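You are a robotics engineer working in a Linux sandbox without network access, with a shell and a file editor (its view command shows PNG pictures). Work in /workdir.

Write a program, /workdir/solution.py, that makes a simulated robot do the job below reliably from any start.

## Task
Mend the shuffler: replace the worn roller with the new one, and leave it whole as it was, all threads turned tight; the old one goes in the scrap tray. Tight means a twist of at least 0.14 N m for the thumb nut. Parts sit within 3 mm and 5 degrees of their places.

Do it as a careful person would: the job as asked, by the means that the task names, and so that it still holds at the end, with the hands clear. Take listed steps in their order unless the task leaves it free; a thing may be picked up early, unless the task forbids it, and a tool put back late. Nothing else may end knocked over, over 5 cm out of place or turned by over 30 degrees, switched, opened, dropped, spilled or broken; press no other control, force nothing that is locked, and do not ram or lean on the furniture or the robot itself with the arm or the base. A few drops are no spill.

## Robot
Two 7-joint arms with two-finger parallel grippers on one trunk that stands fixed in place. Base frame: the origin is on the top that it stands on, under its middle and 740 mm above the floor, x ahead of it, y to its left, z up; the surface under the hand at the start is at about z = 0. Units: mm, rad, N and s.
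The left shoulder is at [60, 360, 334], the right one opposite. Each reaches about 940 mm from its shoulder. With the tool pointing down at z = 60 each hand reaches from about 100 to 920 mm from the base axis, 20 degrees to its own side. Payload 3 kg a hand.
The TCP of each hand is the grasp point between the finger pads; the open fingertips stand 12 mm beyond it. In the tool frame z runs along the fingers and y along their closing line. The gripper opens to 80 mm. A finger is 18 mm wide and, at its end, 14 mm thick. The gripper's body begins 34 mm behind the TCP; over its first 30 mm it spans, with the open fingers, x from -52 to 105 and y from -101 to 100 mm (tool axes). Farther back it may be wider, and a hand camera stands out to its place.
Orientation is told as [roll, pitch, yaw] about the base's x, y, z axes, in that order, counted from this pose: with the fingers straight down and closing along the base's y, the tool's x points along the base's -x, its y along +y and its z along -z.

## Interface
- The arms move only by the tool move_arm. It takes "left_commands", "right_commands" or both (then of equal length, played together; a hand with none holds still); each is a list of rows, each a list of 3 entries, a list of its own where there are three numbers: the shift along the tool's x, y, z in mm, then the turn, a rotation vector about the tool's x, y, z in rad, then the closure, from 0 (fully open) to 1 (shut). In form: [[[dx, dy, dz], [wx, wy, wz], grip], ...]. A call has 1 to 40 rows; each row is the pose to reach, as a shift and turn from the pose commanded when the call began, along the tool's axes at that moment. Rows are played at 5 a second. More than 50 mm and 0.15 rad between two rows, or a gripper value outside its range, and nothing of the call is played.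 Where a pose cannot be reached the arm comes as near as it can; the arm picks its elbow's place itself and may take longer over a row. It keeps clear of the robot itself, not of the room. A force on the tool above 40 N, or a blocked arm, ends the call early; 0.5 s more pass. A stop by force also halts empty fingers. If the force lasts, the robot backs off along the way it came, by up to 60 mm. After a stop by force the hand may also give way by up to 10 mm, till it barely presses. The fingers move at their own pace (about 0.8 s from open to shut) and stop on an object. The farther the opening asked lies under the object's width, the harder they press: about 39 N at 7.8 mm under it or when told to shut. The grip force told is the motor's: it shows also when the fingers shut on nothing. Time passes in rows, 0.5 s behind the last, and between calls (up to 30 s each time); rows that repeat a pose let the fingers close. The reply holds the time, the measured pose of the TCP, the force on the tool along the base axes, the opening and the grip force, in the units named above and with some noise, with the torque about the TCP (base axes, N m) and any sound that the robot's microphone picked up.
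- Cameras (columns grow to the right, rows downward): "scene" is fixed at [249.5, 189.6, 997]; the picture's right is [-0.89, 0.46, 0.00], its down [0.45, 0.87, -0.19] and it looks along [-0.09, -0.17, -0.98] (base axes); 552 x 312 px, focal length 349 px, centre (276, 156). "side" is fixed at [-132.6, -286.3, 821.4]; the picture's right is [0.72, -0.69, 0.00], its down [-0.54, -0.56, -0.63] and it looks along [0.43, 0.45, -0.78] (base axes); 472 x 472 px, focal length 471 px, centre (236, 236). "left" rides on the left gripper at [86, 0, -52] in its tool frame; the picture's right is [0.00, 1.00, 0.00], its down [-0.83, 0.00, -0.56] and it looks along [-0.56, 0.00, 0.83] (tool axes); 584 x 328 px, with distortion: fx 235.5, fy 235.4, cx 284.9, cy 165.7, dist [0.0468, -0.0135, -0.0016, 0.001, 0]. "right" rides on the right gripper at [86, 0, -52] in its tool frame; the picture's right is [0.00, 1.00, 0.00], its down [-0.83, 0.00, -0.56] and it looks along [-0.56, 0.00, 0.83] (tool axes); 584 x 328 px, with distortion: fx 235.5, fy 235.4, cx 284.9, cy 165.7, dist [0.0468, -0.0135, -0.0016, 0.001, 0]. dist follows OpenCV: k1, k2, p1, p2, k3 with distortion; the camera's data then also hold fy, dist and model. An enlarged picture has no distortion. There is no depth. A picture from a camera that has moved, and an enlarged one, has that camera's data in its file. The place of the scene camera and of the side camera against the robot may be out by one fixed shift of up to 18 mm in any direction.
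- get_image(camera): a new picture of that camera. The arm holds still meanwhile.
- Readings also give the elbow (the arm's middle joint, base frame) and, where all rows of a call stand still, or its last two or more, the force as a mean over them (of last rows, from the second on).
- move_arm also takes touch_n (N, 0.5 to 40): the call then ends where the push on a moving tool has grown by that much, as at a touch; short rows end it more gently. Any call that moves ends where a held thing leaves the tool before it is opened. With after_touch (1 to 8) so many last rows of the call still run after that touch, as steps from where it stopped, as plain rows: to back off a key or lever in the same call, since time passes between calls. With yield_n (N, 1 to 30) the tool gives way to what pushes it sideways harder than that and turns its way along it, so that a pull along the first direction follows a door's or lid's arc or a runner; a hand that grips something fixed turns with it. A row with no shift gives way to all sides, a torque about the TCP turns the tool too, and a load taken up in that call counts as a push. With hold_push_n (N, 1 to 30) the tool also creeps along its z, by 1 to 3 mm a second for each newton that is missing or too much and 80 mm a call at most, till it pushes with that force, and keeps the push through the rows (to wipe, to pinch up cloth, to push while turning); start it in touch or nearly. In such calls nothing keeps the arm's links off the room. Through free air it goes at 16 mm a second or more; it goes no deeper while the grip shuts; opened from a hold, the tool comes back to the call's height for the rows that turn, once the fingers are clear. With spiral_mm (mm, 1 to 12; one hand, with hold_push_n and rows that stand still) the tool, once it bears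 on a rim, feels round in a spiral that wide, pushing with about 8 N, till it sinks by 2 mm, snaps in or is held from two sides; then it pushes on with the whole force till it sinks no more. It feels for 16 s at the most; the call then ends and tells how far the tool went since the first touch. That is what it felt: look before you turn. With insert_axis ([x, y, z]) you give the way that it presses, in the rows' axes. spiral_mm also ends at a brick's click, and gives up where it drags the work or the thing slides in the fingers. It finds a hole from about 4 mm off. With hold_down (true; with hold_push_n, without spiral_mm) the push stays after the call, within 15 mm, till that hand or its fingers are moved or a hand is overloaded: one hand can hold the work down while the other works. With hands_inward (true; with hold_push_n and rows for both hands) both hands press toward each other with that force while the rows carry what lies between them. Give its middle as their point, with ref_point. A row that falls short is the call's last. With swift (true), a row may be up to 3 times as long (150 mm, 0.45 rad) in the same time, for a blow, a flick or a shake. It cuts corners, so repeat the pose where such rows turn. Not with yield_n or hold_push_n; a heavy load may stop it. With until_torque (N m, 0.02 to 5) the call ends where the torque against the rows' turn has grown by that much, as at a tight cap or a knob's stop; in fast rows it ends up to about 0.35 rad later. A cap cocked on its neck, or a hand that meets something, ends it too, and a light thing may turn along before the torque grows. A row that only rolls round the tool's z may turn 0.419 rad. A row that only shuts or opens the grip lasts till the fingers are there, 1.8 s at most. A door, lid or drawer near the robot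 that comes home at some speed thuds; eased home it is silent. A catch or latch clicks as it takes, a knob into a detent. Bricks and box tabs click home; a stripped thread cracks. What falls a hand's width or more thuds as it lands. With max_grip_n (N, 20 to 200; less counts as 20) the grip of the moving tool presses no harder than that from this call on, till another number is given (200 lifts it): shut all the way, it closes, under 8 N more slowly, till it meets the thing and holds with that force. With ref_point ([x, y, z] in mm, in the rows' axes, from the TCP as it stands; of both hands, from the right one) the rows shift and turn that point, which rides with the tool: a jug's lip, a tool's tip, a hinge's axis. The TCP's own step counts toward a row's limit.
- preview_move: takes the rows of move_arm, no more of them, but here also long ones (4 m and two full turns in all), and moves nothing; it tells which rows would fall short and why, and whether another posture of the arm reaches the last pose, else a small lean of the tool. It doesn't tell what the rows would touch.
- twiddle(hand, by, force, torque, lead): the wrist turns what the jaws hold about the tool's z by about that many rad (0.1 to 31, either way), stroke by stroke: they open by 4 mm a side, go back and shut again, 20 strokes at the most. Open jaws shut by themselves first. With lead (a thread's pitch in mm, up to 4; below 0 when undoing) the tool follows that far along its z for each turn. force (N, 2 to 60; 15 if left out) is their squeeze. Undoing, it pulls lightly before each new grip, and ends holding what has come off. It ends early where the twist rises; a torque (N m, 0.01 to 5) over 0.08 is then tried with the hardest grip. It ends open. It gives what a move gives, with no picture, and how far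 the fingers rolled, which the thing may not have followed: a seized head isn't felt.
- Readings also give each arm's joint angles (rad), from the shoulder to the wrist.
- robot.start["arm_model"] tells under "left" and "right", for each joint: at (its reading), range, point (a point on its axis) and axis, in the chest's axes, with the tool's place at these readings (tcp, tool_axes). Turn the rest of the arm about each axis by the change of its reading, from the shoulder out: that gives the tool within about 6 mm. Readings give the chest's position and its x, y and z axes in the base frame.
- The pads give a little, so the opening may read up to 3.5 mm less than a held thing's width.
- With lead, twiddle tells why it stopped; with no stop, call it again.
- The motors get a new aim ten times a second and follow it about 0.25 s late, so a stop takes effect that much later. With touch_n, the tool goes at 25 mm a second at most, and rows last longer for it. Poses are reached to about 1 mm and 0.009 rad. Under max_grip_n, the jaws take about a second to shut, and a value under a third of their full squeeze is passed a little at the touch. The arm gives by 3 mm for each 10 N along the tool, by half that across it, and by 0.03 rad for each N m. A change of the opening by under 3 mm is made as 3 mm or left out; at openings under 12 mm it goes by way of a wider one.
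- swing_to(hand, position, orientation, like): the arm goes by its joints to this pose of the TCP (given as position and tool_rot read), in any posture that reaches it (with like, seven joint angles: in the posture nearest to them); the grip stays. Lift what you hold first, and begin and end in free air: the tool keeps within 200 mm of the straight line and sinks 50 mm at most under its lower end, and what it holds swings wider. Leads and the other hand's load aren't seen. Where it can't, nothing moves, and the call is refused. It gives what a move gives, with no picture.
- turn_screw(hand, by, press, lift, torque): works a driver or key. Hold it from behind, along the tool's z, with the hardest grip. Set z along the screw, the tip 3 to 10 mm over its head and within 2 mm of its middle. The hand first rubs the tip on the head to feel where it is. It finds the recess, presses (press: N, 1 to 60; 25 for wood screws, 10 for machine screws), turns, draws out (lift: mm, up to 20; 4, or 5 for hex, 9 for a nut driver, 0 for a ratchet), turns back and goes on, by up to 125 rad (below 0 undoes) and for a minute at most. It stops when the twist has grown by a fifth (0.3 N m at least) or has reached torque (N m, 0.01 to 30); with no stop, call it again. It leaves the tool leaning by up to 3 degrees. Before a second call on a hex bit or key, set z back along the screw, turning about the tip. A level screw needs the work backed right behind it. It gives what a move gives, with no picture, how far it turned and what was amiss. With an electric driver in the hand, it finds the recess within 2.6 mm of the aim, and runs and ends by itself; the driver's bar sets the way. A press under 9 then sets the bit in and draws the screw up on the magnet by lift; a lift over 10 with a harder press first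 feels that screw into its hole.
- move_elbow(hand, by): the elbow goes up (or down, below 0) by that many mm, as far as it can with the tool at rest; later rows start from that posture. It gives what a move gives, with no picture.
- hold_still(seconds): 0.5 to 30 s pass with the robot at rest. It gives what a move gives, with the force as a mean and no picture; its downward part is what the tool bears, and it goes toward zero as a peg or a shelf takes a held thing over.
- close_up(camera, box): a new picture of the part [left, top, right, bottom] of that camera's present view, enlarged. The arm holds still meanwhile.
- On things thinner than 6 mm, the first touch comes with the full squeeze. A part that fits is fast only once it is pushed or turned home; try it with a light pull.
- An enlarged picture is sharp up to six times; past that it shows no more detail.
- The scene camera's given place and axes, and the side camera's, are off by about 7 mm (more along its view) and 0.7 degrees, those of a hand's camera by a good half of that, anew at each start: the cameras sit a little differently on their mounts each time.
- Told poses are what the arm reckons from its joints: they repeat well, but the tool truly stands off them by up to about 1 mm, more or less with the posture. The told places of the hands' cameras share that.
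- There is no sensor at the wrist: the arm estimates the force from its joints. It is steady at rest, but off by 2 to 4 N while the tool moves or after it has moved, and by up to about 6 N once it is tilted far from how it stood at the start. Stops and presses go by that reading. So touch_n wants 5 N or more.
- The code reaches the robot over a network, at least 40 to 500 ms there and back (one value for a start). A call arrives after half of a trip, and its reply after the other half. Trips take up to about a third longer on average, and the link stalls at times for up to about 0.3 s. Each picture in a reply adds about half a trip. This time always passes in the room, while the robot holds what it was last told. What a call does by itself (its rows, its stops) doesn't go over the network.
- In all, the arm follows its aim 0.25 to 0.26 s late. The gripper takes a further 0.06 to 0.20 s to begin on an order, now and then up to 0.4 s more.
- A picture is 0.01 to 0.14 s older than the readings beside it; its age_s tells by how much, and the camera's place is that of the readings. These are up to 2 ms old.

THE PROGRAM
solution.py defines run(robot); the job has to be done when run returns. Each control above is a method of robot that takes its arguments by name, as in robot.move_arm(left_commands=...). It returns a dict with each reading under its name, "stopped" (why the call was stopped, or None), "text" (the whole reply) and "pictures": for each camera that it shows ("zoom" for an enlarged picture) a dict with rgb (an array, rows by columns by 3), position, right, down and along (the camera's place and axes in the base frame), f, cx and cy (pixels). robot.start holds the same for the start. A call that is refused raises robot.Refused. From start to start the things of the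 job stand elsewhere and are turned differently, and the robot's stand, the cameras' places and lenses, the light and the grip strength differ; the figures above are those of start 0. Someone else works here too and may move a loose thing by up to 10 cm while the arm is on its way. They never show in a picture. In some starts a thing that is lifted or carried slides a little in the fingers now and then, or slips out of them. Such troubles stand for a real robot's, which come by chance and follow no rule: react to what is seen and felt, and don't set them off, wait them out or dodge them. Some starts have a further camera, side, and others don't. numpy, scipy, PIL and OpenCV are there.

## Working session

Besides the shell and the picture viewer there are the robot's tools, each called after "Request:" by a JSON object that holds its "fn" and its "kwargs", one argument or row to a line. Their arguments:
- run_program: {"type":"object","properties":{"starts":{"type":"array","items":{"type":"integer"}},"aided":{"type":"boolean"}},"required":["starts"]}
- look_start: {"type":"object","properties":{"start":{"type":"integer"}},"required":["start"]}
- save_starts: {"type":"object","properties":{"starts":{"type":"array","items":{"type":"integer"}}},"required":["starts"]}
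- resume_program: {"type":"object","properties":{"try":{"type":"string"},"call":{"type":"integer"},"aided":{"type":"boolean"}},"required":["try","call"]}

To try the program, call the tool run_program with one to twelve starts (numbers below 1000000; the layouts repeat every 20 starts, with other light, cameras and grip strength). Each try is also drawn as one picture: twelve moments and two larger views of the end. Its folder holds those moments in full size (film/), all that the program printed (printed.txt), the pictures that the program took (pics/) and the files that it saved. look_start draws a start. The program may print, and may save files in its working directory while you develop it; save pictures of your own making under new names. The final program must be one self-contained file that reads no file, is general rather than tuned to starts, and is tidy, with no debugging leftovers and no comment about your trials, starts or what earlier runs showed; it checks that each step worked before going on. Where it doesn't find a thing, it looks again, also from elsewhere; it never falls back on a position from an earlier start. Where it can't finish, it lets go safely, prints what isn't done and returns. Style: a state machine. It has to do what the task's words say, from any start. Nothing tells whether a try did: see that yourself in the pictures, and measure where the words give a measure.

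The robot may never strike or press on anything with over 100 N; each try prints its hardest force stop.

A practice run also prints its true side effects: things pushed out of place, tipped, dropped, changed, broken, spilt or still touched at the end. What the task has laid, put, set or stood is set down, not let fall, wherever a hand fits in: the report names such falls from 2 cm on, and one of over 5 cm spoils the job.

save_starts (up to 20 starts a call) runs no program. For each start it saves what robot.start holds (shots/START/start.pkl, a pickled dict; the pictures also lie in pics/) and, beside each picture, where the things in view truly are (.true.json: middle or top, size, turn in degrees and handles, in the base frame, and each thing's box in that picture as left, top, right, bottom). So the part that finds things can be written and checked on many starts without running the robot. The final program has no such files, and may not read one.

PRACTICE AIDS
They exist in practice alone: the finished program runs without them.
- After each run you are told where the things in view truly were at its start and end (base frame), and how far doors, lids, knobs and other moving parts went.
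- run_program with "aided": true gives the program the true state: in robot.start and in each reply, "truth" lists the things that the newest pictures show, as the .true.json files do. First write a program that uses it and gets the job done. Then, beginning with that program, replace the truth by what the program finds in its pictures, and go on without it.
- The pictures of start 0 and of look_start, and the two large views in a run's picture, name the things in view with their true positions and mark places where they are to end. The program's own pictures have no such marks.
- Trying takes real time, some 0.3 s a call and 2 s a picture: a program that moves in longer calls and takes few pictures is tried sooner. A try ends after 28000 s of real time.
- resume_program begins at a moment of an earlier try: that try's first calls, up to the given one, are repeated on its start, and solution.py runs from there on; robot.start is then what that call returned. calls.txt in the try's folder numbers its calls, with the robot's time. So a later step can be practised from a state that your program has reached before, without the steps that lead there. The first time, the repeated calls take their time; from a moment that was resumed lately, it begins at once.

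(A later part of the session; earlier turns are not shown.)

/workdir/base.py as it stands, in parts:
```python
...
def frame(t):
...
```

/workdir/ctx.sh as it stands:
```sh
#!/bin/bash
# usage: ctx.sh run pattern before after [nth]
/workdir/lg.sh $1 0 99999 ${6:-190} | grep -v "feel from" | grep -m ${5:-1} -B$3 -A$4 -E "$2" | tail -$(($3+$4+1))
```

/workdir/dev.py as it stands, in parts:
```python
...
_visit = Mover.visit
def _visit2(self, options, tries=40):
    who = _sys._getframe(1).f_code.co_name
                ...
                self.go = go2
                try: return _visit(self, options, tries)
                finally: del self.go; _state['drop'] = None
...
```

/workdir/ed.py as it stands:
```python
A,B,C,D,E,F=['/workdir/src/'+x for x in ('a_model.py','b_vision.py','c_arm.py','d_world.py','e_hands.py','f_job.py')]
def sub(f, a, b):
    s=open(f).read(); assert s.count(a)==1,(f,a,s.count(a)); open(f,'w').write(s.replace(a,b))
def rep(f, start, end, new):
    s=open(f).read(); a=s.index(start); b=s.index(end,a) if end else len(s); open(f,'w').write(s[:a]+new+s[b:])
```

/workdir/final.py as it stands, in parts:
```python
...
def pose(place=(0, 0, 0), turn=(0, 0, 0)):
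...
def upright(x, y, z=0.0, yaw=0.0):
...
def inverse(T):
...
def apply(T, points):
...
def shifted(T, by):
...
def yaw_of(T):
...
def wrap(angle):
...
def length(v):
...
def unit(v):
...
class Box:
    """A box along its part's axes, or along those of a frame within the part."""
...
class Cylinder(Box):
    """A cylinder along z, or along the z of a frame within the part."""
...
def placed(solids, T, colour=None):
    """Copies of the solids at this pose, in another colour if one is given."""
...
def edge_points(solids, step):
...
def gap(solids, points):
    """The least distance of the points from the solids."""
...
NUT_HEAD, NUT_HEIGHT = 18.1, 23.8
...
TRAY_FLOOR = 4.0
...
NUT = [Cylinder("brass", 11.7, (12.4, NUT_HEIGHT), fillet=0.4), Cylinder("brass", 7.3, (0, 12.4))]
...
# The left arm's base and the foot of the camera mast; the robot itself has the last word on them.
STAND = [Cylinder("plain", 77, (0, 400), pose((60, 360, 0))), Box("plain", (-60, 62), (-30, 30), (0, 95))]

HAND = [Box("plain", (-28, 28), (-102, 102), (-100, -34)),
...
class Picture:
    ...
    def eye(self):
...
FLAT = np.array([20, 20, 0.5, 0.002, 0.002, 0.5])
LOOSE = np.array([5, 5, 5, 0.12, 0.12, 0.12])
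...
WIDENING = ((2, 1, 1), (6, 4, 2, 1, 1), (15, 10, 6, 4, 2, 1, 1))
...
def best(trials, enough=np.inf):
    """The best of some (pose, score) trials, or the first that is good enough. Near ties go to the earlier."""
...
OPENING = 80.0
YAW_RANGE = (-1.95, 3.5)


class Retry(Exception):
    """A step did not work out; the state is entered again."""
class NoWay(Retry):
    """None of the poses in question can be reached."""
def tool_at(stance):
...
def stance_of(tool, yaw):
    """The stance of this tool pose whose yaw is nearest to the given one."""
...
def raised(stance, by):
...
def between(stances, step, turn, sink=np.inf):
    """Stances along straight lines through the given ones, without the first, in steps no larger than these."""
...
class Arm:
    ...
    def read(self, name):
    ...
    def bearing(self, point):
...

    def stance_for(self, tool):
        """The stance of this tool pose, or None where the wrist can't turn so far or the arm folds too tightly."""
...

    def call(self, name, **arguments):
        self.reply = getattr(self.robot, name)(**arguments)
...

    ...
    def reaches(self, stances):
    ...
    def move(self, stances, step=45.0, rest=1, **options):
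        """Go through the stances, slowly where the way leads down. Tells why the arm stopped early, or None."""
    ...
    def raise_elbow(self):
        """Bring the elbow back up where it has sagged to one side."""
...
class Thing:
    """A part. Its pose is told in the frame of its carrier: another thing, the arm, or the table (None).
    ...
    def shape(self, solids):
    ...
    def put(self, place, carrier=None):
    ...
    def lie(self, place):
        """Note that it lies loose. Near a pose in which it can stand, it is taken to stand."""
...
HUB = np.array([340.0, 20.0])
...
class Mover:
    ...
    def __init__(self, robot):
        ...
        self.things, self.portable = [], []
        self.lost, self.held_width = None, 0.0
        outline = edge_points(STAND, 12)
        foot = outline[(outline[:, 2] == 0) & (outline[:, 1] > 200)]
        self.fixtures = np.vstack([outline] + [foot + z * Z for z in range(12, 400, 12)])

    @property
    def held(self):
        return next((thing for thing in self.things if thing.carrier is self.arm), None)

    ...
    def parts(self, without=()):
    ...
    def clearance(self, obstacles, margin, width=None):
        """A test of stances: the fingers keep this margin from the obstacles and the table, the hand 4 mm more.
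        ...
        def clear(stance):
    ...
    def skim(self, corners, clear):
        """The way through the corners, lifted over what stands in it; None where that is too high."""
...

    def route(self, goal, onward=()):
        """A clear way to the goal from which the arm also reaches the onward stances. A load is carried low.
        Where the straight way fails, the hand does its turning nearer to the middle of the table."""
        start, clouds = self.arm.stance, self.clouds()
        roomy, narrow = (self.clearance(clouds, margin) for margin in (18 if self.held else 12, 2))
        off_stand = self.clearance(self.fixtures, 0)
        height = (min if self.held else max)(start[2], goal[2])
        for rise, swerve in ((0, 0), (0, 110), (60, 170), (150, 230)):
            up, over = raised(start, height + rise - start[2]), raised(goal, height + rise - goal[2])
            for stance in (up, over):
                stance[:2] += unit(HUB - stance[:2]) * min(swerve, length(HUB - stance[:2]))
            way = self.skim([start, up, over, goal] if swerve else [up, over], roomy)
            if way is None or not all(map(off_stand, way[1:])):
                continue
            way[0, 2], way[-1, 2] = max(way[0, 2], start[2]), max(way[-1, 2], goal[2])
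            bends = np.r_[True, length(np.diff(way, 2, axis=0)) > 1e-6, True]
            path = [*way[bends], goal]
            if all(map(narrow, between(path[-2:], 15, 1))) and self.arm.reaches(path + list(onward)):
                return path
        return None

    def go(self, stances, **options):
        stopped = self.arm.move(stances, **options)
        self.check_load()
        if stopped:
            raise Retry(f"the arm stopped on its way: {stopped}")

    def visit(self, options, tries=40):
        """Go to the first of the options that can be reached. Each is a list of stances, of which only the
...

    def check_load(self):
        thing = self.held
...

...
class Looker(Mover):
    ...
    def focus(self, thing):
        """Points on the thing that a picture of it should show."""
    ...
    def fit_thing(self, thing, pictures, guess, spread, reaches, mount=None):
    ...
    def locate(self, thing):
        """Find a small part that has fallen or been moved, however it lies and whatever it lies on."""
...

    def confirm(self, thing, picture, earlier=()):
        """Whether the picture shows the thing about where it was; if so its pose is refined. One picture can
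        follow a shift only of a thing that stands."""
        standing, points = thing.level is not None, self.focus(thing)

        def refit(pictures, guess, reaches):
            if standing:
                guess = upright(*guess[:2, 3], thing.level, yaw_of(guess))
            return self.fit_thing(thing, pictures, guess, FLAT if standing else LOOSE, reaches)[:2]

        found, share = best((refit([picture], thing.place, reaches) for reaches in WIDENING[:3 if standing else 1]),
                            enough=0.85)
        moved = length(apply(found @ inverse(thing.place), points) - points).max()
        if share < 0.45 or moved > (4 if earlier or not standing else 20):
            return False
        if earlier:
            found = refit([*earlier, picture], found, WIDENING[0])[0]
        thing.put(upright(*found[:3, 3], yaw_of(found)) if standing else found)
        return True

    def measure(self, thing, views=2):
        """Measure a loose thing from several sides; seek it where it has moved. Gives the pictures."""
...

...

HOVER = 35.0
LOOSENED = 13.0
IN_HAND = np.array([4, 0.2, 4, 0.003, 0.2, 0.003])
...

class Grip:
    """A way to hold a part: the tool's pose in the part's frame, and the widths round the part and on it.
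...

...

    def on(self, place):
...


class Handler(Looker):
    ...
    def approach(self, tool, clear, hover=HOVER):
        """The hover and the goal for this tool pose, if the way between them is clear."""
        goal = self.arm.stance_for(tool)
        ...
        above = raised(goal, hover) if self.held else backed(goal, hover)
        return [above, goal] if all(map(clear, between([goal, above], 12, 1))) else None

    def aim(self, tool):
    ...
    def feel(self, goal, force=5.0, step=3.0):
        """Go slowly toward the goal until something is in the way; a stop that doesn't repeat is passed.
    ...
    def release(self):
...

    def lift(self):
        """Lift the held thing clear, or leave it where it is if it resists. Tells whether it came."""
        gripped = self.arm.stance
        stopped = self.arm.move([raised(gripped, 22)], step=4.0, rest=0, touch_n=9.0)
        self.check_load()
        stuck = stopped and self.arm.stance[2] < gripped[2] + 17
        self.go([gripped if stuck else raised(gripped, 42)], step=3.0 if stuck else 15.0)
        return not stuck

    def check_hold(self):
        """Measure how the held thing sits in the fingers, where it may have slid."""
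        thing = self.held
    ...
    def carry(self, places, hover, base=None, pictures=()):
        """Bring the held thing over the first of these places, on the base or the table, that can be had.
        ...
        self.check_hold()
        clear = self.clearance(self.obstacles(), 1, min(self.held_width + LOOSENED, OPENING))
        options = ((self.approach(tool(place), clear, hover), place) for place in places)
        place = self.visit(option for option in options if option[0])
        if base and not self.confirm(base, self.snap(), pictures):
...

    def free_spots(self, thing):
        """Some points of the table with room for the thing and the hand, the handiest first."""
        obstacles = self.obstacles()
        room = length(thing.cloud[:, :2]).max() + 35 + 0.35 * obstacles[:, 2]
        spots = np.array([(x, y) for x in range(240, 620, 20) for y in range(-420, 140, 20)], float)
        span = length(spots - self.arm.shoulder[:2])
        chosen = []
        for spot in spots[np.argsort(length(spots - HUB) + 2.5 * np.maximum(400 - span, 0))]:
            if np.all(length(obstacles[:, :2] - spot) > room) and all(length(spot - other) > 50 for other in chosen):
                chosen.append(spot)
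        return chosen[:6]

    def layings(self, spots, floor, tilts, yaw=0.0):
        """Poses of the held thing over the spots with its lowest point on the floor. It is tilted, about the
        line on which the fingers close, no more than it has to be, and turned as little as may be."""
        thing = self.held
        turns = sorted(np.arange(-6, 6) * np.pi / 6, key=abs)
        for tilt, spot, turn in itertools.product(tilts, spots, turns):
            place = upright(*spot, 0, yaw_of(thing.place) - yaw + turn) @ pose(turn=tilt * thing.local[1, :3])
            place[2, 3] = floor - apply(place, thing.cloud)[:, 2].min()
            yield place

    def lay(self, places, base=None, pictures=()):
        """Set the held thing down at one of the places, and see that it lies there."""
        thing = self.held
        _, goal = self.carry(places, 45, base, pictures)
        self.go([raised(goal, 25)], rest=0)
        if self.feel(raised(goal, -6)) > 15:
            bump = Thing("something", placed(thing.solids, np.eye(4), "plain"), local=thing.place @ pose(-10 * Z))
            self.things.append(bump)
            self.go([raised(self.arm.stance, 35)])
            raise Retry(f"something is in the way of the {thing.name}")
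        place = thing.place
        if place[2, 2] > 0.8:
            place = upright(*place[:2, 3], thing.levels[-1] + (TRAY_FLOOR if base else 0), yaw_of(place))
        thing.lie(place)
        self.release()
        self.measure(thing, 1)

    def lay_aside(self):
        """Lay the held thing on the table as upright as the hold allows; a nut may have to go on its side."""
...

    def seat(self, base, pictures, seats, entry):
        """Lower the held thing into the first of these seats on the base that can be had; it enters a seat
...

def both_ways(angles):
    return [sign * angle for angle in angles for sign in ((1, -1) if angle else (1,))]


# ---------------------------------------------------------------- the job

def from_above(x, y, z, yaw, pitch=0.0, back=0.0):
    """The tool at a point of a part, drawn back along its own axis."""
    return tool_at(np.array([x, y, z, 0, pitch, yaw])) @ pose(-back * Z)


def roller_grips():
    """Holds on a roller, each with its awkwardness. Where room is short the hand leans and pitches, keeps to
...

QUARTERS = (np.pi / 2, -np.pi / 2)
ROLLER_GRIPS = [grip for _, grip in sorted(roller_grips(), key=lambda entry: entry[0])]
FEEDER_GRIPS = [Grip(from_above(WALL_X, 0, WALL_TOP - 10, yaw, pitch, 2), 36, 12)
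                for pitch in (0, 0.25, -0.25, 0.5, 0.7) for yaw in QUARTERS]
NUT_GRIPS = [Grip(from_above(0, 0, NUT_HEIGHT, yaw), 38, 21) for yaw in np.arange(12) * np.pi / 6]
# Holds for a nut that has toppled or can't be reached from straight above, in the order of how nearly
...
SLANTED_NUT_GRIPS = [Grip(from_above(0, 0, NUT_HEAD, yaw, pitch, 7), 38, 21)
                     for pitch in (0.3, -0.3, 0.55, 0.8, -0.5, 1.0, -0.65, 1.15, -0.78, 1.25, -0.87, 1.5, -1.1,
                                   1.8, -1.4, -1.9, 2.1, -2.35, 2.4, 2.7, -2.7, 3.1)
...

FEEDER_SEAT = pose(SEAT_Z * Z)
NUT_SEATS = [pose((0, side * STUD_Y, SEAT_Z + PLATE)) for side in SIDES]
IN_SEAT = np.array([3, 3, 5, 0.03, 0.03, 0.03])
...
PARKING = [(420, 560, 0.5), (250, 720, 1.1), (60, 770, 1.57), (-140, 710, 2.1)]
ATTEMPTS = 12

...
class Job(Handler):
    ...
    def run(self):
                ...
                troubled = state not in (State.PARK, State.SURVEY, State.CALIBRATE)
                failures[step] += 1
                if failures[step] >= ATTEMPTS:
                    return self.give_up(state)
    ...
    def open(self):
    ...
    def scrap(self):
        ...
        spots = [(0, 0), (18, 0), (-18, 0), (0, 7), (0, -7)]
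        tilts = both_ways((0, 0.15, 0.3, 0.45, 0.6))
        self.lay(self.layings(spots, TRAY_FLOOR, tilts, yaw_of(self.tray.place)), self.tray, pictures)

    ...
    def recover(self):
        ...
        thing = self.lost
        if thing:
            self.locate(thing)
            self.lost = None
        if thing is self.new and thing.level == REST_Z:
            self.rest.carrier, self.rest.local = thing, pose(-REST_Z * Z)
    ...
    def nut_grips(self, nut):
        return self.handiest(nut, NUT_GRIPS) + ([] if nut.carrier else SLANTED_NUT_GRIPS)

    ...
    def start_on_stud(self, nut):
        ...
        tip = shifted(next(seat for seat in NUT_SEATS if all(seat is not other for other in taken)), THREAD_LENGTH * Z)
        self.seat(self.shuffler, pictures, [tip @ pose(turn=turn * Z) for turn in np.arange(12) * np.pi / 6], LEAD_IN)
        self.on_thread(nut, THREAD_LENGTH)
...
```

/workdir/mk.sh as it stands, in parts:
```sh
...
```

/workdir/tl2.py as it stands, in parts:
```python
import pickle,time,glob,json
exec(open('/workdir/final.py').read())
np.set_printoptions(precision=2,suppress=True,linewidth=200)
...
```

```bash
cd /workdir; cat > e1.py <<'E'
from ed import *
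# --- model: room
sub(A,'''STAND = [Cylinder("plain", 77, (0, 400), pose((60, 360, 0))), Box("plain", (-60, 62), (-30, 30), (0, 95))]
''','''LEFT_BASE = np.array([60.0, 360.0])
STAND = [Cylinder("plain", 77, (0, 400), upright(*LEFT_BASE)), Box("plain", (-60, 62), (-30, 30), (0, 95))]
# The hand keeps short of the wall behind the table, and of the furniture beside it.
FAR_X, RIGHT_Y = 660, -620
''')
# --- arm
rep(C,'    def stance_for(self, tool):','    def call(self','''    def span(self, stance):
        """The distance from the shoulder to the wrist."""
        along = tool_at(stance)[:3, 2]
        inward = self.shoulder - (stance[:3] - 207 * along)
        return length(inward - 88 * unit(inward - along * (inward @ along)))

    def stance_for(self, tool):
        """The stance of this tool pose, or None where the wrist can't turn so far or the arm folds too tightly."""
        middle = self.bearing(tool[:3, 3]) + np.mean(YAW_RANGE)
        stance = stance_of(tool, middle)
        turns = tool[2, 2] < -0.3 and abs(stance[5] - middle) < np.ptp(YAW_RANGE) / 2
        return stance if turns and FOLDED + 12 < self.span(stance) < STRETCHED else None

''')
sub(C,'YAW_RANGE = (-1.95, 3.5)\n','YAW_RANGE = (-1.95, 3.5)\nFOLDED, STRETCHED = 218.0, 700.0\n')
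# --- mover
sub(D,'''        self.lost, self.held_width = None, 0.0
        outline = edge_points(STAND, 12)
        foot = outline[(outline[:, 2] == 0) & (outline[:, 1] > 200)]
        self.fixtures = np.vstack([outline] + [foot + z * Z for z in range(12, 400, 12)])
''','''        self.lost, self.held_width = None, 0.0
        self.aimed, self.botched = None, []
        outline = edge_points(STAND, 12)
        foot = outline[(outline[:, 2] == 0) & (outline[:, 1] > 200)]
        border = np.array([(FAR_X, y, 0) for y in range(RIGHT_Y, 600, 20)] + [(x, RIGHT_Y, 0) for x in range(0, FAR_X, 20)])
        self.fixtures = np.vstack([outline] + [foot + z * Z for z in range(12, 400, 12)]
                                  + [border + z * Z for z in range(0, 760, 20)])
''')
rep(D,'    def route(self, goal, onward=()):','    def go(self','''    def route(self, goal, onward=()):
        """A clear way to the goal from which the arm also reaches the onward stances. A load is carried low.
        Where the straight way fails, the hand does its turning nearer to the middle of the table, and at last
        it first steps away from the left arm."""
        here, clouds = self.arm.stance, self.clouds()
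        roomy, narrow = (self.clearance(clouds, margin) for margin in (18 if self.held else 12, 2))
        off_fixtures = self.clearance(self.fixtures, 0)
        height = (min if self.held else max)(here[2], goal[2])
        for rise, swerve, sidestep in ((0, 0, 0), (0, 110, 0), (60, 170, 0), (150, 230, 0), (0, 110, 35)):
            start = here + np.r_[sidestep * unit(here[:2] - LEFT_BASE), 0, 0, 0, 0]
            up, over = raised(start, height + rise - start[2]), raised(goal, height + rise - goal[2])
            for stance in (up, over):
                stance[:2] += unit(HUB - stance[:2]) * min(swerve, length(HUB - stance[:2]))
            way = self.skim([start, up, over, goal] if swerve else [up, over], roomy)
            if way is None or not all(off_fixtures(stance) and self.arm.span(stance) > FOLDED for stance in way[1:]):
                continue
            way[0, 2], way[-1, 2] = max(way[0, 2], start[2]), max(way[-1, 2], goal[2])
            bends = np.r_[True, length(np.diff(way, 2, axis=0)) > 1e-6, True]
            aside = between([here, start], 8, 1) if sidestep else []
            path = [*aside, *way[bends], goal]
            if all(map(narrow, aside + between(path[-2:], 15, 1))) and self.arm.reaches(path + list(onward)):
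                return path
        return None

''')
rep(D,'    def visit(self, options, tries=40):','    def check_load','''    def visit(self, options):
        """Go to the first of the options that can be reached; one that has gone wrong before comes last. Each is
        a list of stances, of which only the first is gone to, and a tag that the caller gets back."""
        def untried():
            for option in itertools.islice(options, 40):
                if any(length((option[0][-1] - other) * (1, 1, 1, 60, 60, 60)) < 7 for other in self.botched):
                    tried.append(option)
                else:
                    yield option

        tried = []
        self.arm.raise_elbow()
        self.check_load()
        for stances, tag in itertools.chain(untried(), tried):
            path = self.route(stances[0], stances[1:])
            if path:
                self.aimed = stances[-1]
                self.go(path)
                return tag
        raise NoWay("there is no clear way there")

''')
rep(D,'    def confirm(self, thing, picture, earlier=()):','    def measure(self','''    def confirm(self, thing, picture, earlier=()):
        """Whether the picture shows the thing about where it was. The pose of one that stands is refined."""
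        def refit(pictures, guess, reaches):
            return self.fit_thing(thing, pictures, upright(*guess[:2, 3], thing.level, yaw_of(guess)), FLAT, reaches)[:2]

        if thing.level is None:
            return self.fit_thing(thing, [picture], thing.place, LOOSE / 10, WIDENING[0])[1] > 0.45
        found, share = best((refit([picture], thing.place, reaches) for reaches in WIDENING), enough=0.85)
        points = self.focus(thing)
        moved = length(apply(found @ inverse(thing.place), points) - points).max()
        if share < 0.45 or moved > (4 if earlier else 20):
            return False
        if earlier:
            found = refit([*earlier, picture], found, WIDENING[0])[0]
        thing.put(upright(*found[:3, 3], yaw_of(found)))
        return True

''')
# --- hands
sub(E,'''        return [above, goal] if all(map(clear, between([goal, above], 12, 1))) else None
''','''        if self.arm.span(above) < FOLDED + 12 or not all(map(clear, between([goal, above], 12, 1))):
            return None
        return [above, goal, raised(goal, LIFT)]
''')
sub(E,'HOVER = 35.0\n','HOVER, LIFT = 35.0, 22.0\n')
sub(E,'"""The hover and the goal for this tool pose, if the way between them is clear."""','"""The stances over this tool pose, at it and lifted off it, if the way in is clear."""')
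rep(E,'    def lift(self):','    def check_hold','''    def lift(self):
        """Lift the held thing clear, or leave it where it is if it resists. Tells whether it came."""
        gripped = self.arm.stance
        stopped = self.arm.move([raised(gripped, LIFT)], step=4.0, rest=0, touch_n=9.0)
        self.check_load()
        stuck = stopped and self.arm.stance[2] < gripped[2] + LIFT - 5
        self.arm.move([gripped if stuck else raised(gripped, 2 * LIFT)], step=3.0 if stuck else 15.0)
        self.check_load()
        return not stuck

''')
sub(E,'''        clear = self.clearance(self.obstacles(), 1, min(self.held_width + LOOSENED, OPENING))
        options = ((self.approach(tool(place), clear, hover), place) for place in places)
''','''        shut, loose = (self.clearance(self.obstacles(), 1, min(self.held_width + by, OPENING)) for by in (0, LOOSENED))
        options = ((self.approach(tool(place), lambda at: loose(at) and shut(at), hover), place) for place in places)
''')
rep(E,'    def free_spots(self, thing):','    def seat(self','''    def free_spots(self, thing):
        """Some points of the table with room for the thing, those first that are handy and leave the hand room."""
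        obstacles, size = self.clouds(), length(thing.cloud[:, :2]).max()
        spots = np.array([(x, y) for x in range(240, 560, 20) for y in range(-420, 260, 20)], float)
        gaps = np.array([length(obstacles[:, :2] - spot) for spot in spots]) - size
        cramped = np.maximum(35 + 0.35 * obstacles[:, 2] - gaps, 0).max(axis=1)
        folded = np.maximum(400 - length(spots - self.arm.shoulder[:2]), 0)
        chosen = []
        for k in np.argsort(length(spots - HUB) + 2.5 * folded + 20 * cramped):
            if len(chosen) < 6 and gaps[k].min() > 12 and all(length(spots[k] - other) > 50 for other in chosen):
                chosen.append(spots[k])
        return chosen

    def layings(self, spots, floor, yaw=0.0):
        """Poses of the held thing over the spots with its lowest point on the floor, tilted no more than the
        hand needs and turned as little as may be."""
        thing, level = self.held, level_pitch(self.held.local)
        pitches = sorted([level, *np.arange(-0.52, 0.95, 0.07)], key=lambda pitch: abs(wrap(pitch - level)))
        turns = self.arm.stance[5] - yaw + np.array(sorted(np.arange(-6, 6) * np.pi / 6, key=abs))
        for pitch, spot, turn in itertools.product(pitches, spots, turns):
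            place = tool_at(np.array([0, 0, 0, 0, pitch, turn])) @ thing.local
            place[:3, 3] = *spot, floor - (thing.cloud @ place[2, :3]).min()
            yield place

    def lay(self, places, base=None, pictures=()):
        """Set the held thing down at one of the places, and see how it lies there."""
        thing = self.held
        _, goal = self.carry(places, 45, base, pictures)
        self.go([raised(goal, 25)], rest=0)
        if self.feel(raised(goal, -6)) > 15:
            if self.arm.reply["stopped"] and not base:
                solids = placed(thing.solids, np.eye(4), "plain")
                self.things.append(Thing("something", solids, local=shifted(thing.place, -10 * Z)))
            self.go([raised(self.arm.stance, 35)])
            raise Retry(f"the {thing.name} does not come down")
        place = thing.place
        if place[2, 2] > 0.8:
            place = upright(*place[:2, 3], thing.levels[-1] + (TRAY_FLOOR if base else 0), yaw_of(place))
        thing.lie(place)
        self.release()
        if thing.level is None:
            self.locate(thing)
        else:
            self.measure(thing, 1)

    def lay_aside(self):
        self.lay(self.layings(self.free_spots(self.held), 0.0))

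''')
rep(E,'def both_ways(angles):',None,'')
s=open(E).read().rstrip()+'\n'; open(E,'w').write(s)
sub(E,'class Grip:','''def level_pitch(held):
    """The tool's pitch at which a thing is upright that has this pose in the tool's frame."""
    return np.arctan2(held[0, 2], 1e-3 - held[2, 2])


class Grip:''')
# --- job
sub(F,'def roller_grips():','''def both_ways(angles):
    return [sign * angle for angle in angles for sign in ((1, -1) if angle else (1,))]


def easiest_first(rated):
    return [grip for _, grip in sorted(rated, key=lambda entry: entry[0])]


def roller_grips():''')
sub(F,'QUARTERS = (np.pi / 2, -np.pi / 2)\nROLLER_GRIPS = [grip for _, grip in sorted(roller_grips(), key=lambda entry: entry[0])]',
'''def fallen_nut_grips(place):
    """Holds on a nut however it lies, each with its awkwardness. The best let it be set down most nearly upright.
    Where room is short the fingers come askew and square it as they shut, or take it by its ends."""
    for yaw, pitch, rise in itertools.product(
            np.arctan2(place[1, 2], place[0, 2]) + TWELFTHS,
            (-0.45, -0.38, -0.3, -0.15, 0, 0.2, 0.4, 0.6, 0.7, 0.77, 0.85), range(0, 12, 2)):
        closing = place[:3, :3].T @ pose(turn=yaw * Z)[:3, 1]
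        by_ends = abs(closing[2]) > 0.7
        middle = pose((NUT_HEIGHT / 2 if by_ends else NUT_HEAD) * Z)
        skew = np.arcsin(closing[2]) - by_ends * np.sign(closing[2]) * np.pi / 2
        turn = middle @ pose(turn=skew * unit(np.cross(closing, Z))) @ inverse(middle)
        tool = inverse(place @ turn) @ shifted(from_above(*(place @ middle)[:3, 3], yaw, pitch, 2), rise * Z)
        tilt = 4 + abs(pitch) if by_ends else abs(wrap(level_pitch(inverse(tool)) - 0.2))
        yield tilt + 2 * abs(skew) + 0.02 * rise, Grip(tool, 42 if by_ends or abs(skew) > 0.3 else 38, 22, turn)


QUARTERS = (np.pi / 2, -np.pi / 2)
TWELFTHS = np.arange(12) * np.pi / 6
ROLLER_GRIPS = easiest_first(roller_grips())''')
rep(F,'NUT_GRIPS = [Grip(from_above(0, 0, NUT_HEIGHT','\nFEEDER_SEAT','NUT_GRIPS = [Grip(from_above(0, 0, NUT_HEIGHT, yaw), 38, 21) for yaw in TWELFTHS]\n')
sub(F,'([] if nut.carrier else SLANTED_NUT_GRIPS)','([] if nut.carrier else easiest_first(fallen_nut_grips(nut.place)))')
sub(F,'for turn in np.arange(12) * np.pi / 6], LEAD_IN)','for turn in TWELFTHS], LEAD_IN)')
sub(F,'''        tilts = both_ways((0, 0.15, 0.3, 0.45, 0.6))
        self.lay(self.layings(spots, TRAY_FLOOR, tilts, yaw_of(self.tray.place)), self.tray, pictures)''','''        self.lay(self.layings(spots, TRAY_FLOOR, yaw_of(self.tray.place)), self.tray, pictures)''')
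sub(F,'ATTEMPTS = 12','ATTEMPTS = 16')
sub(F,'''                failures[step] += 1
''','''                self.botched.append(self.aimed)
                failures[step] += 1
''')
sub(D,'self.aimed, self.botched = None, []','self.aimed, self.botched = self.arm.stance, []')
sub(F,'''        if thing:
            self.locate(thing)
''','''        if thing:
            self.measure(self.shuffler)
            self.locate(thing)
''')
s=open('/workdir/dev.py').read().replace('def _visit2(self, options, tries=40):','def _visit2(self, options):').replace('_visit(self, options, tries)','_visit(self, options)'); open('/workdir/dev.py','w').write(s)
E
python3 e1.py && ./mk.sh
for r in 019_start27 019_start35 019_start23; do echo "== $r"; ./ctx.sh $r 'slipped' 5 0 1 200 | cut -c1-200; grep -m2 "located" runs/$r/log.txt | cut -c1-140;  grep -m1 "confirm pics 2" runs/$r/log.txt | cut -c1-120; done
```

```text
1677 final.py
== 019_start27
 277.6 == LAY
 280.1 hold018 thumb nut d [ 0.9 -0.2 0.6 0.1 3.3 0. ] centre [217.8 122.6 144.2] tilt 2 0.73 1
 281.9 #63 move_elbow {hand: right, by: 300} -> [218.9, 121.4, 157.1] [0.011, -0.012, -0.988] F [0.2, -0.2, 0.8] w 21.8 44.3 el [203, -269, 613] 
 288.5 #65 mv 27} -> [293.7, 11.1, 114.2] [0.007, -0.033, 2.66] F [-0.8, 0.0, 0.4] w 21.8 43.9 el [155, -278, 636] 
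 293.4 #66 mv 23} -> [362.4, -93.9, 69.3] [0.005, -0.047, 0.159] F [0.3, 0.2, -1.0] w 0.0 32.0 el [171, -272, 629] >> stopped in row 22 (right hand): the held thing left the tool; the commanded pose i
 293.4 !! lay Retry(the thumb nut slipped out of the fingers)
  347.0    located thumb nut [ 395.   -59.3   23.4  179.7   -0.  -157.1] None centre [395.  -59.2  11.5] tilt 179 0.69 0.48 0.50 0.70 0.51 0
   66.9  fit009 shuffler confirm pics 2 share 0.93 [274.9 148.2  -0.5  -0.    0.1 -68. ] d [-0.18  0.03 -0.49 -0.    0.0
== 019_start35
 1219.1 #476 mv 3} -> [419.4, -180.9, 65.2] [-0.002, -0.004, 1.38] F [-1.9, -2.1, -1.6] w 22.1 47.7 el [174, -265, 625] 
 1219.1 == SEAT shuffler
 1220.4 truth thumb nut [420, -181, 54] 109/0
 1220.4 hold211 thumb nut d [-0. 0.5 -0.6 -0.1 2.6 0. ] centre [ 418.8 -181.5 54. ] tilt 2 0.95 1
 1225.5 #480 mv 28} -> [391.2, -16.9, 110.4] [0.003, -0.028, 3.006] F [-0.6, -0.6, -1.3] w 0.0 37.1 el [159, -250, 625] >> heard: thud | stopped in row 17 (right hand): the held thing left the tool; t
 1225.5 !! seat Retry(the thumb nut slipped out of the fingers)
 1267.2    located thumb nut [375.  -63.5   5.9  74.5  -0.   26.4] None centre [380.1 -73.8   9.1] tilt 74 0.47 0.49 0.44 0.49 0.58 0.34 0.2
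   69.8  fit009 shuffler confirm pics 2 share 0.95 [313.6 120.1  -0.6  -0.   -0.  -73.3] d [-0.21  0.06 -0.58 -0.03 -0. 
== 019_start23
 806.7 #373 mv 5, touch_n: 7.0} -> [358.8, 0.5, 22.7] [0.0, -0.003, 2.08] F [-0.9, 0.8, -0.5] w 37.4 0.0 el [230, -230, 579] 
 806.7 feel end err [-0.36 -0.56 -0.61 0. -0. -0. ]
 806.7 grip [ 0. 0. 23.8 0. -0. -120. ] 38 [0. 0. 0.]
 807.9 #374 mv 2} -> [358.9, 0.6, 22.9] [0.0, -0.003, 2.08] F [-1.0, 0.7, -0.1] w 22.0 38.4 el [230, -229, 581] 
 809.6 #375 mv 6, touch_n: 9.0} -> [358.3, 0.5, 44.8] [0.0, -0.003, 2.08] F [-0.4, 1.4, -1.1] w 0.0 29.9 el [219, -241, 594] >> stopped in row 6 (right hand): the held thing left the tool; the command
 809.6 !! screw Retry(the thumb nut slipped out of the fingers)
  848.9    located thumb nut [ 316.4    0.6   23.5 -178.9   -0.   -79.6] None centre [316.6   0.6  11.6] tilt 178 0.69 0.70 0.68 0.70 0.70 0
  916.1    located thumb nut [ 316.4    0.5   23.5 -179.     0.   -90.3] None centre [316.6   0.5  11.6] tilt 179 0.71 0.71 0.71 0.72 0.72 0
   58.0  fit011 shuffler confirm pics 2 share 0.90 [ 263.7  127.4    0.1   -0.    -0.1 -140.9] d [ 0.04 -0.06  0.06 -0.0
```

```bash
cd /workdir; cat > e2.py <<'E'
from ed import *
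rep(E,'    def layings(self','    def lay(self','''    def layings(self, spots, floor, frame=np.eye(4)):
        """Poses of the held thing, within the frame, over the spots with its lowest point on the floor. It is
        tilted no more than the hand needs, and turned as little as may be."""
        thing, level = self.held, level_pitch(self.held.local)
        pitches = sorted([level, *np.arange(-0.52, 0.95, 0.07)], key=lambda pitch: abs(wrap(pitch - level)))
        for pitch, spot in itertools.product(pitches, spots):
            yaws = self.arm.bearing(apply(frame, (*spot, 0))) + np.linspace(*YAW_RANGE, 15)[1:-1]
            for yaw in yaws[np.argsort(np.abs(yaws - self.arm.stance[5]))]:
                place = tool_at(np.array([0, 0, 0, 0, pitch, yaw - yaw_of(frame)])) @ thing.local
                place[:3, 3] = *spot, floor - (thing.cloud @ place[2, :3]).min()
                yield place

''')
sub(F,'TRAY_FLOOR, yaw_of(self.tray.place))','TRAY_FLOOR, self.tray.place)')
E
python3 e2.py; ./mk.sh
cat > t14.py <<'E'
exec(open('/workdir/tl2.py').read())
import sys
rng=np.random.default_rng(int(sys.argv[1]))
def lying(x,y,tilt,head,nut,floor=0):
    T=pose(turn=head*Z)@pose(turn=tilt*Y); T[:3,3]=(x,y,floor-(nut.cloud@T[2,:3]).min()); return T
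def plan(j,nut):
    obstacles=j.obstacles([nut]); grips=j.nut_grips(nut)
    clears={o:j.clearance(obstacles,1,o) for o in {g.opening for g in grips}}
    for g in grips:
        a=j.approach(g.on(nut.place),clears[g.opening])
        if a: return g,a[1]
    return None,None
def lay(j,nut,g):
    old=nut.carrier,nut.local; nut.carrier,nut.local=j.arm,inverse(g.tool); j.held_width=21
    shut,loose=(j.clearance(j.obstacles(),1,21+by) for by in (0,13))
    try:
        for p in j.layings(j.free_spots(nut),0.):
            a=j.approach(p@inverse(nut.local),lambda at: loose(at) and shut(at),45)
            if a: return p,a[1]
        return None,None
    finally: nut.carrier,nut.local=old
for s in rng.permutation(20)[:int(sys.argv[2])]:
    j=job(int(s)); nut=j.nuts[0]; nut.shape(NUT)
    for k in range(3):
        while True:
            loc=np.array([rng.uniform(-130,220),rng.uniform(-130,130),0]); p=apply(j.shuffler.place,loc)
            inbin=75<loc[0]<138 and abs(loc[1])<48
            if inbin or gap([x for so,T in j.parts([nut]) for x in placed(so,T)],p[None]+10*Z)>14: break
        tilt=rng.choice([np.pi,1.29,np.pi/2]); nut.lie(lying(p[0],p[1],tilt,rng.uniform(0,6.28),nut,16.5*inbin))
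        out=f'{s:2d} loc {loc[:2].round()} bin {int(inbin)} xy {p[:2].round()} tilt {np.degrees(tilt):.0f}:'; t0=time.time()
        for n in range(4):
            g,st=plan(j,nut)
            if g is None: out+=' NO GRIP'; break
            pl,ls=lay(j,nut,g)
            if pl is None: out+=' NO LAY'; break
            t=np.degrees(np.arccos(pl[2,2])); out+=f' [p {st[4]:.2f} z {st[2]:.0f} o{g.opening} -> p {ls[4]:.2f} tilt {t:.0f}]'
            if t<25: break
            nut.lie(lying(*pl[:2,3],np.pi if t>133 else np.pi/2,np.arctan2(pl[1,2],pl[0,2]),nut))
        print(out,'%.0fs'%(time.time()-t0),flush=True)
E
python3 t14.py 1 12
```

```text
1678 final.py
 1 loc [-83. -25.] bin 0 xy [151. 231.] tilt 90: NO GRIP 1s
 1 loc [213. 120.] bin 0 xy [291. -68.] tilt 180: [p -0.38 z 16 o38 -> p 0.81 tilt 112] [p 0.60 z 21 o38 -> p 0.88 tilt 74] [p 0.60 z 21 o38 -> p 0.88 tilt 74] [p 0.60 z 21 o38 -> p 0.88 tilt 74] 1s
 1 loc [-33. -88.] bin 0 xy [ 87. 182.] tilt 90: NO GRIP 1s
10 loc [  51. -100.] bin 0 xy [149.  12.] tilt 74: NO GRIP 1s
10 loc [ 85. 108.] bin 0 xy [357.  44.] tilt 74: NO GRIP 1s
10 loc [-108.   37.] bin 0 xy [230. 205.] tilt 90: [p 0.77 z 21 o42 -> p 0.88 tilt 84] [p -0.00 z 22 o38 -> p 0.81 tilt 44] [p -0.00 z 22 o38 -> p 0.81 tilt 44] [p 0.00 z 22 o38 -> p 0.81 tilt 44] 2s
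18 loc [-39.  88.] bin 0 xy [426. 200.] tilt 90: NO GRIP 1s
18 loc [-78.  83.] bin 0 xy [440. 237.] tilt 180: NO GRIP 0s
18 loc [ -63. -109.] bin 0 xy [264. 314.] tilt 90: NO GRIP 1s
16 loc [171.  98.] bin 0 xy [432.  14.] tilt 180: [p -0.38 z 16 o38 -> p 0.81 tilt 112] [p 0.20 z 16 o38 -> p 0.81 tilt 55] [p 0.20 z 16 o38 -> p 0.81 tilt 55] [p 0.20 z 16 o38 -> p 0.81 tilt 55] 1s
16 loc [-128.   38.] bin 0 xy [515. 307.] tilt 74: NO GRIP 0s
16 loc [152. 121.] bin 0 xy [462.  21.] tilt 90: [p 0.40 z 24 o42 -> p 0.88 tilt 62] [p 0.20 z 16 o38 -> p 0.81 tilt 55] [p 0.20 z 16 o38 -> p 0.81 tilt 55] [p 0.20 z 16 o38 -> p 0.81 tilt 55] 1s
 7 loc [183. -20.] bin 0 xy [325. -30.] tilt 180: [p 0.60 z 17 o38 -> p -0.45 tilt 120] [p -0.30 z 20 o38 -> p 0.88 tilt 22] 1s
 7 loc [-121.   45.] bin 0 xy [271. 276.] tilt 74: [p -0.30 z 15 o42 -> p -0.38 tilt 67] [p -0.30 z 20 o38 -> p 0.88 tilt 22] 1s
 7 loc [180.  42.] bin 0 xy [381.  -4.] tilt 90: NO GRIP 1s
11 loc [ 161. -114.] bin 0 xy [ 331. -111.] tilt 90: [p 0.40 z 18 o38 -> p 0.81 tilt 67] [p 0.20 z 20 o38 -> p 0.88 tilt 51] [p 0.20 z 20 o38 -> p 0.88 tilt 51] [p 0.20 z 20 o38 -> p 0.88 tilt 51] 1s
11 loc [112. -84.] bin 0 xy [300. -62.] tilt 90: NO GRIP 1s
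11 loc [-128.  -62.] bin 0 xy [94. 63.] tilt 74: [p -0.15 z 15 o42 -> p -0.38 tilt 58] [p 0.40 z 16 o38 -> p 0.81 tilt 67] [p 0.20 z 20 o38 -> p 0.88 tilt 51] [p 0.20 z 20 o38 -> p 0.88 tilt 51] 2s
12 loc [ 92. -31.] bin 1 xy [254. 105.] tilt 74: NO GRIP 1s
12 loc [ 99. -18.] bin 1 xy [264. 115.] tilt 90: NO GRIP 1s
12 loc [219. -67.] bin 0 xy [363.  32.] tilt 90: [p 0.20 z 20 o42 -> p 0.81 tilt 55] [p 0.20 z 18 o38 -> p 0.81 tilt 55] [p 0.20 z 18 o38 -> p 0.81 tilt 55] [p 0.20 z 18 o38 -> p 0.81 tilt 55] 2s<string>:1095: UserWarning: Gimbal lock detected. Setting third angle to zero since it is not possible to uniquely determine all angles.
<string>:1319: RuntimeWarning: invalid value encountered in arcsin
numpy/linalg/_linalg.py:2431: RuntimeWarning: invalid value encountered in det
  r = _umath_linalg.det(a, signature=signature)
Traceback (most recent call last):
  File "/workdir/t14.py", line 32, in <module>
    g,st=plan(j,nut)
         ~~~~^^^^^^^
  File "/workdir/t14.py", line 10, in plan
    a=j.approach(g.on(nut.place),clears[g.opening])
  File "<string>", line 1095, in approach
  File "<string>", line 631, in stance_for
  File "<string>", line 571, in stance_of
  File "scipy/spatial/transform/_rotation.pyx", line 1159, in scipy.spatial.transform._rotation.Rotation.from_matrix
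numpy.linalg.LinAlgError: SVD did not converge
```

```bash
cd /workdir; cat > e3.py <<'E'
from ed import *
rep(F,'def fallen_nut_grips(place):','QUARTERS = (','''def fallen_nut_grips(place):
    """Holds on a nut however it lies, each with its awkwardness. The best let it be set down most nearly upright.
    Where room is short the fingers come askew and square it as they shut, or take it by its ends."""
    for yaw, pitch, lean in itertools.product(
            np.arctan2(place[1, 2], place[0, 2]) + TWELFTHS,
            (-0.45, -0.38, -0.3, -0.15, 0, 0.2, 0.4, 0.6, 0.7, 0.77, 0.85), both_ways((0, 0.2, 0.4))):
        tool = tool_at(np.array([0, 0, 0, lean, pitch, yaw])) @ pose(-2 * Z)
        closing = place[:3, :3].T @ tool[:3, 1]
        by_ends = abs(closing[2]) > 0.7
        middle = pose((NUT_HEIGHT / 2 if by_ends else NUT_HEAD) * Z)
        skew = np.arctan2(closing[2], length(closing[:2])) - by_ends * np.sign(closing[2]) * np.pi / 2
        turn = middle @ pose(turn=skew * unit(np.cross(closing, Z))) @ inverse(middle)
        for rise in range(0, 15, 2):
            hold = inverse(place @ turn) @ shifted(tool, (place @ middle)[:3, 3] + rise * Z)
            tilt = 4 + abs(pitch) if by_ends else abs(wrap(level_pitch(inverse(hold)) - 0.2))
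            yield (tilt + 2 * abs(skew) + abs(lean) + 0.02 * rise + 2 * max(rise - 10, 0),
                   Grip(hold, 42 if by_ends or abs(skew) > 0.3 else 38, 22, turn))


''')
E
python3 e3.py; ./mk.sh
cat > t15.py <<'E'
import sys,warnings; warnings.simplefilter('ignore')
src=open('/workdir/tl2.py').read()
fin=open('/workdir/final.py').read()
for a in sys.argv[1:]:
    x,y=a.split('=>'); assert x in fin,x; fin=fin.replace(x,y)
exec(src.replace("open('/workdir/final.py').read()","fin"))
rng=np.random.default_rng(5)
def lying(x,y,tilt,head,nut,floor=0):
    T=pose(turn=head*Z)@pose(turn=tilt*Y); T[:3,3]=(x,y,floor-(nut.cloud@T[2,:3]).min()); return T
def plan(j,nut):
    obstacles=j.obstacles([nut]); grips=j.nut_grips(nut)
    clears={o:j.clearance(obstacles,1,o) for o in {g.opening for g in grips}}
    for g in grips:
        a=j.approach(g.on(nut.place),clears[g.opening])
        if a: return g,a[1]
    return None,None
res=[]
for s in range(20):
    j=job(int(s)); nut=j.nuts[0]; nut.shape(NUT)
    for k in range(3):
        while True:
            loc=np.array([rng.uniform(-100,170),rng.uniform(-130,130),0]); p=apply(j.shuffler.place,loc)
            inbin=79<loc[0]<136 and abs(loc[1])<47
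            g=gap([x for so,T in j.parts([nut]) for x in placed(so,T)],p[None]+10*Z)
            if inbin or g>14: break
        tilt=rng.choice([np.pi,1.29]); nut.lie(lying(p[0],p[1],tilt,rng.uniform(0,6.28),nut,16.5*inbin))
        t0=time.time(); gr,st=plan(j,nut)
        res.append(gr is not None)
        print(f'{s:2d} loc {loc[:2].round()} gap {g:.0f} xy {p[:2].round()} tilt {np.degrees(tilt):.0f}:','NO' if gr is None else st[2:5],'%.0fs'%(time.time()-t0),flush=True)
print(np.mean(res))
E
python3 t15.py > v/o1.txt & python3 t15.py "(HAND, margin + 4)=>(HAND, margin + 1)" > v/o2.txt; wait; paste <(cut -c1-85 v/o1.txt) <(sed 's/.*://' v/o2.txt) | column -t -s$'\t'
```

```text
1681 final.pybash: column: command not found
```

```bash
cd /workdir; paste <(cut -c1-85 v/o1.txt) <(sed 's/.*://' v/o2.txt) | sed 's/  */ /g'
```

```text
 0 loc [-85. -30.] gap 23 xy [269. 260.] tilt 74: NO 2s	 NO 3s
 0 loc [-87. 130.] gap 59 xy [428. 278.] tilt 180: [17.56 0. -0.38] 0s	 [15.56 0. -0.38] 0s
 0 loc [163. 103.] gap 36 xy [428. 27.] tilt 74: [26.78 0. 0.2 ] 2s	 [22.78 0. 0.2 ] 1s
 1 loc [-84. 14.] gap 21 xy [191. 230.] tilt 74: NO 4s	 NO 4s
 1 loc [ 138. -113.] gap 45 xy [59. 11.] tilt 180: NO 1s	 NO 1s
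 1 loc [-39. 103.] gap 35 xy [278. 184.] tilt 74: [22.23 0.2 0.77] 0s	 [20.59 0.2 -0.45] 0s
 2 loc [-95. 54.] gap 32 xy [496. 161.] tilt 74: NO 3s	 NO 3s
 2 loc [-15. -91.] gap 24 xy [331. 146.] tilt 180: [19.02 0. 0.85] 1s	 [17.02 0. 0.85] 0s
 2 loc [116. 2.] gap -6 xy [363. -11.] tilt 180: [38.18 -0. -0.15] 3s	 [36.18 -0. -0.15] 3s
 3 loc [-96. 113.] gap 56 xy [410. 99.] tilt 74: [16.82 -0. 0. ] 0s	 [18.47 0. 0.6 ] 0s
 3 loc [128. -34.] gap -6 xy [143. 72.] tilt 74: [39.13 -0.4 0.2 ] 1s	 [39.13 -0.4 0.2 ] 1s
 3 loc [ 73. -102.] gap 34 xy [143. 159.] tilt 74: [24.64 -0.2 -0.38] 1s	 [24.64 -0.2 -0.38] 1s
 4 loc [ 65. 115.] gap 47 xy [393. 78.] tilt 74: [24.76 0.2 -0.15] 0s	 [22.76 0.2 -0.15] 0s
 4 loc [118. -90.] gap 22 xy [184. 109.] tilt 74: [24.66 -0.4 0. ] 0s	 [24.66 -0.4 0. ] 0s
 4 loc [129. -26.] gap -6 xy [239. 74.] tilt 180: NO 4s	 NO 4s
 5 loc [ 9. -130.] gap 62 xy [168. 208.] tilt 74: [18.78 0. 0.2 ] 0s	 [14.78 0. 0.2 ] 0s
 5 loc [ 70. 113.] gap 45 xy [359. 46.] tilt 74: [16.47 0. 0.6 ] 1s	 [24.66 0. 0.4 ] 1s
 5 loc [167. -81.] gap 17 xy [142. 45.] tilt 74: [26.63 -0.4 0.2 ] 2s	 [23.02 -0.2 0.2 ] 1s
 6 loc [-80. 93.] gap 31 xy [337. 223.] tilt 74: [24.78 0.2 -0. ] 0s	 [24.76 0.2 -0.15] 0s
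 6 loc [-71. 95.] gap 28 xy [338. 215.] tilt 74: NO 3s	 [26.66 -0.4 -0. ] 2s
 6 loc [ 21. -115.] gap 48 xy [123. 137.] tilt 74: [22.63 0.2 0.4 ] 1s	 [24.34 0.4 0.6 ] 1s
 7 loc [ -8. 111.] gap 44 xy [375. 196.] tilt 180: NO 2s	 NO 2s
 7 loc [80. 93.] gap 25 xy [391. 108.] tilt 180: NO 1s	 NO 1s
 7 loc [99. 0.] gap -6 xy [312. 55.] tilt 180: NO 4s	 NO 4s
 8 loc [ 88. -129.] gap 61 xy [ 53. -12.] tilt 74: NO 3s	 NO 3s
 8 loc [-87. -74.] gap 25 xy [ 77. 170.] tilt 180: NO 1s	 [20.99 -0.2 0.85] 1s
 8 loc [ 91. -41.] gap -6 xy [139. 0.] tilt 180: NO 3s	 NO 4s
 9 loc [135. 1.] gap -6 xy [344. -73.] tilt 74: [36.62 -0.2 0.85] 0s	 [38.54 -0.4 0.85] 0s
 9 loc [ 33. -117.] gap 49 xy [295. 76.] tilt 180: [15.56 0. -0.38] 0s	 [17.02 0. 0.85] 0s
 9 loc [29. 87.] gap 19 xy [471. -25.] tilt 180: NO 2s	 NO 2s
10 loc [ -87. -126.] gap 63 xy [ 81. 135.] tilt 180: [15.56 0. -0.38] 0s	 [17.02 0. 0.85] 0s
10 loc [ -33. -113.] gap 45 xy [110. 87.] tilt 180: [21.61 0. -0.3 ] 1s	 [15.61 0. -0.3 ] 0s
10 loc [83. 0.] gap -6 xy [254. 12.] tilt 180: NO 4s	 NO 4s
11 loc [-75. 113.] gap 47 xy [218. 197.] tilt 74: [22.74 0.2 0.2 ] 0s	 [20.74 0.2 0.2 ] 0s
11 loc [ -53. -130.] gap 62 xy [132. -32.] tilt 74: NO 3s	 [28.66 0.4 -0. ] 3s
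11 loc [165. 102.] gap 34 xy [429. 81.] tilt 180: [15.61 0. -0.3 ] 0s	 [15.56 0. -0.38] 0s
12 loc [ 65. 110.] gap 42 xy [272. 247.] tilt 180: [19.68 0. -0.15] 1s	 [17.35 0. 0.6 ] 0s
12 loc [ 37. -103.] gap 35 xy [179. 54.] tilt 180: [15.56 0. -0.38] 0s	 [17.02 0. 0.85] 0s
12 loc [122. -4.] gap -6 xy [291. 121.] tilt 180: [34.2 0. -0. ] 1s	 [30.2 0. -0. ] 1s
13 loc [ 1. 99.] gap 31 xy [421. 41.] tilt 180: NO 2s	 NO 2s
13 loc [-84. -58.] gap 21 xy [382. 215.] tilt 74: [22.47 0. 0.6 ] 0s	 [20.62 -0. -0.45] 0s
13 loc [-93. -89.] gap 38 xy [369. 245.] tilt 180: [15.56 0. -0.38] 0s	 [17.5 0. -0.45] 0s
14 loc [ 157. -101.] gap 33 xy [219. 61.] tilt 74: [22.14 0. 0.85] 0s	 [22.14 0. 0.85] 0s
14 loc [ -95. -112.] gap 40 xy [290. 302.] tilt 180: [15.61 0. -0.3 ] 0s	 [15.61 0. -0.3 ] 0s
14 loc [141. 117.] gap 49 xy [430. 5.] tilt 180: [19.68 0. -0.15] 1s	 [17.5 -0. -0.45] 0s
15 loc [-82. -35.] gap 19 xy [257. 187.] tilt 180: NO 2s	 NO 2s
15 loc [-15. 101.] gap 33 xy [406. 162.] tilt 74: [20.63 -0.2 0.4 ] 0s	 [20.63 -0.2 0.4 ] 0s
15 loc [138. -96.] gap 28 xy [262. -41.] tilt 180: [17.61 0. -0.3 ] 0s	 [17.61 0. -0.3 ] 0s
16 loc [121. -26.] gap -6 xy [345. 115.] tilt 180: [38.18 0. -0.15] 3s	 [30.2 0. -0. ] 1s
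16 loc [170. 118.] gap 52 xy [451. 6.] tilt 74: [16.68 0. -0.38] 0s	 [16.62 0. -0.45] 0s
16 loc [ -91. -112.] gap 52 xy [365. 342.] tilt 74: [14.8 -0. -0.15] 0s	 [14.78 0. 0.2 ] 0s
17 loc [ 123. -128.] gap 60 xy [169. -13.] tilt 180: [15.68 0. -0.15] 0s	 [17.61 0. -0.3 ] 0s
17 loc [-84. 112.] gap 49 xy [379. 225.] tilt 180: [15.56 0. -0.38] 0s	 [17.5 0. -0.45] 0s
17 loc [-45. 123.] gap 56 xy [395. 188.] tilt 74: [22.63 -0.2 0.4 ] 1s	 [18.66 -0. 0.4 ] 1s
18 loc [-77. 80.] gap 19 xy [437. 238.] tilt 74: NO 3s	 [22.59 -0.2 -0.45] 1s
18 loc [-82. 23.] gap 19 xy [388. 268.] tilt 74: NO 3s	 NO 3s
18 loc [-31. 104.] gap 36 xy [437. 186.] tilt 180: NO 1s	 NO 2s
19 loc [ 89. 129.] gap 39 xy [442. -63.] tilt 74: NO 3s	 [26.63 -0.4 0.2 ] 2s
19 loc [116. -44.] gap -6 xy [277. -6.] tilt 74: [39.14 -0.4 -0.15] 1s	 [40.98 0.4 -0.45] 0s
19 loc [ 99. -110.] gap 42 xy [226. 40.] tilt 74: [24.66 0.4 -0. ] 1s	 [24.66 0.4 -0. ] 1s
0.65	0.7333333333333333
```

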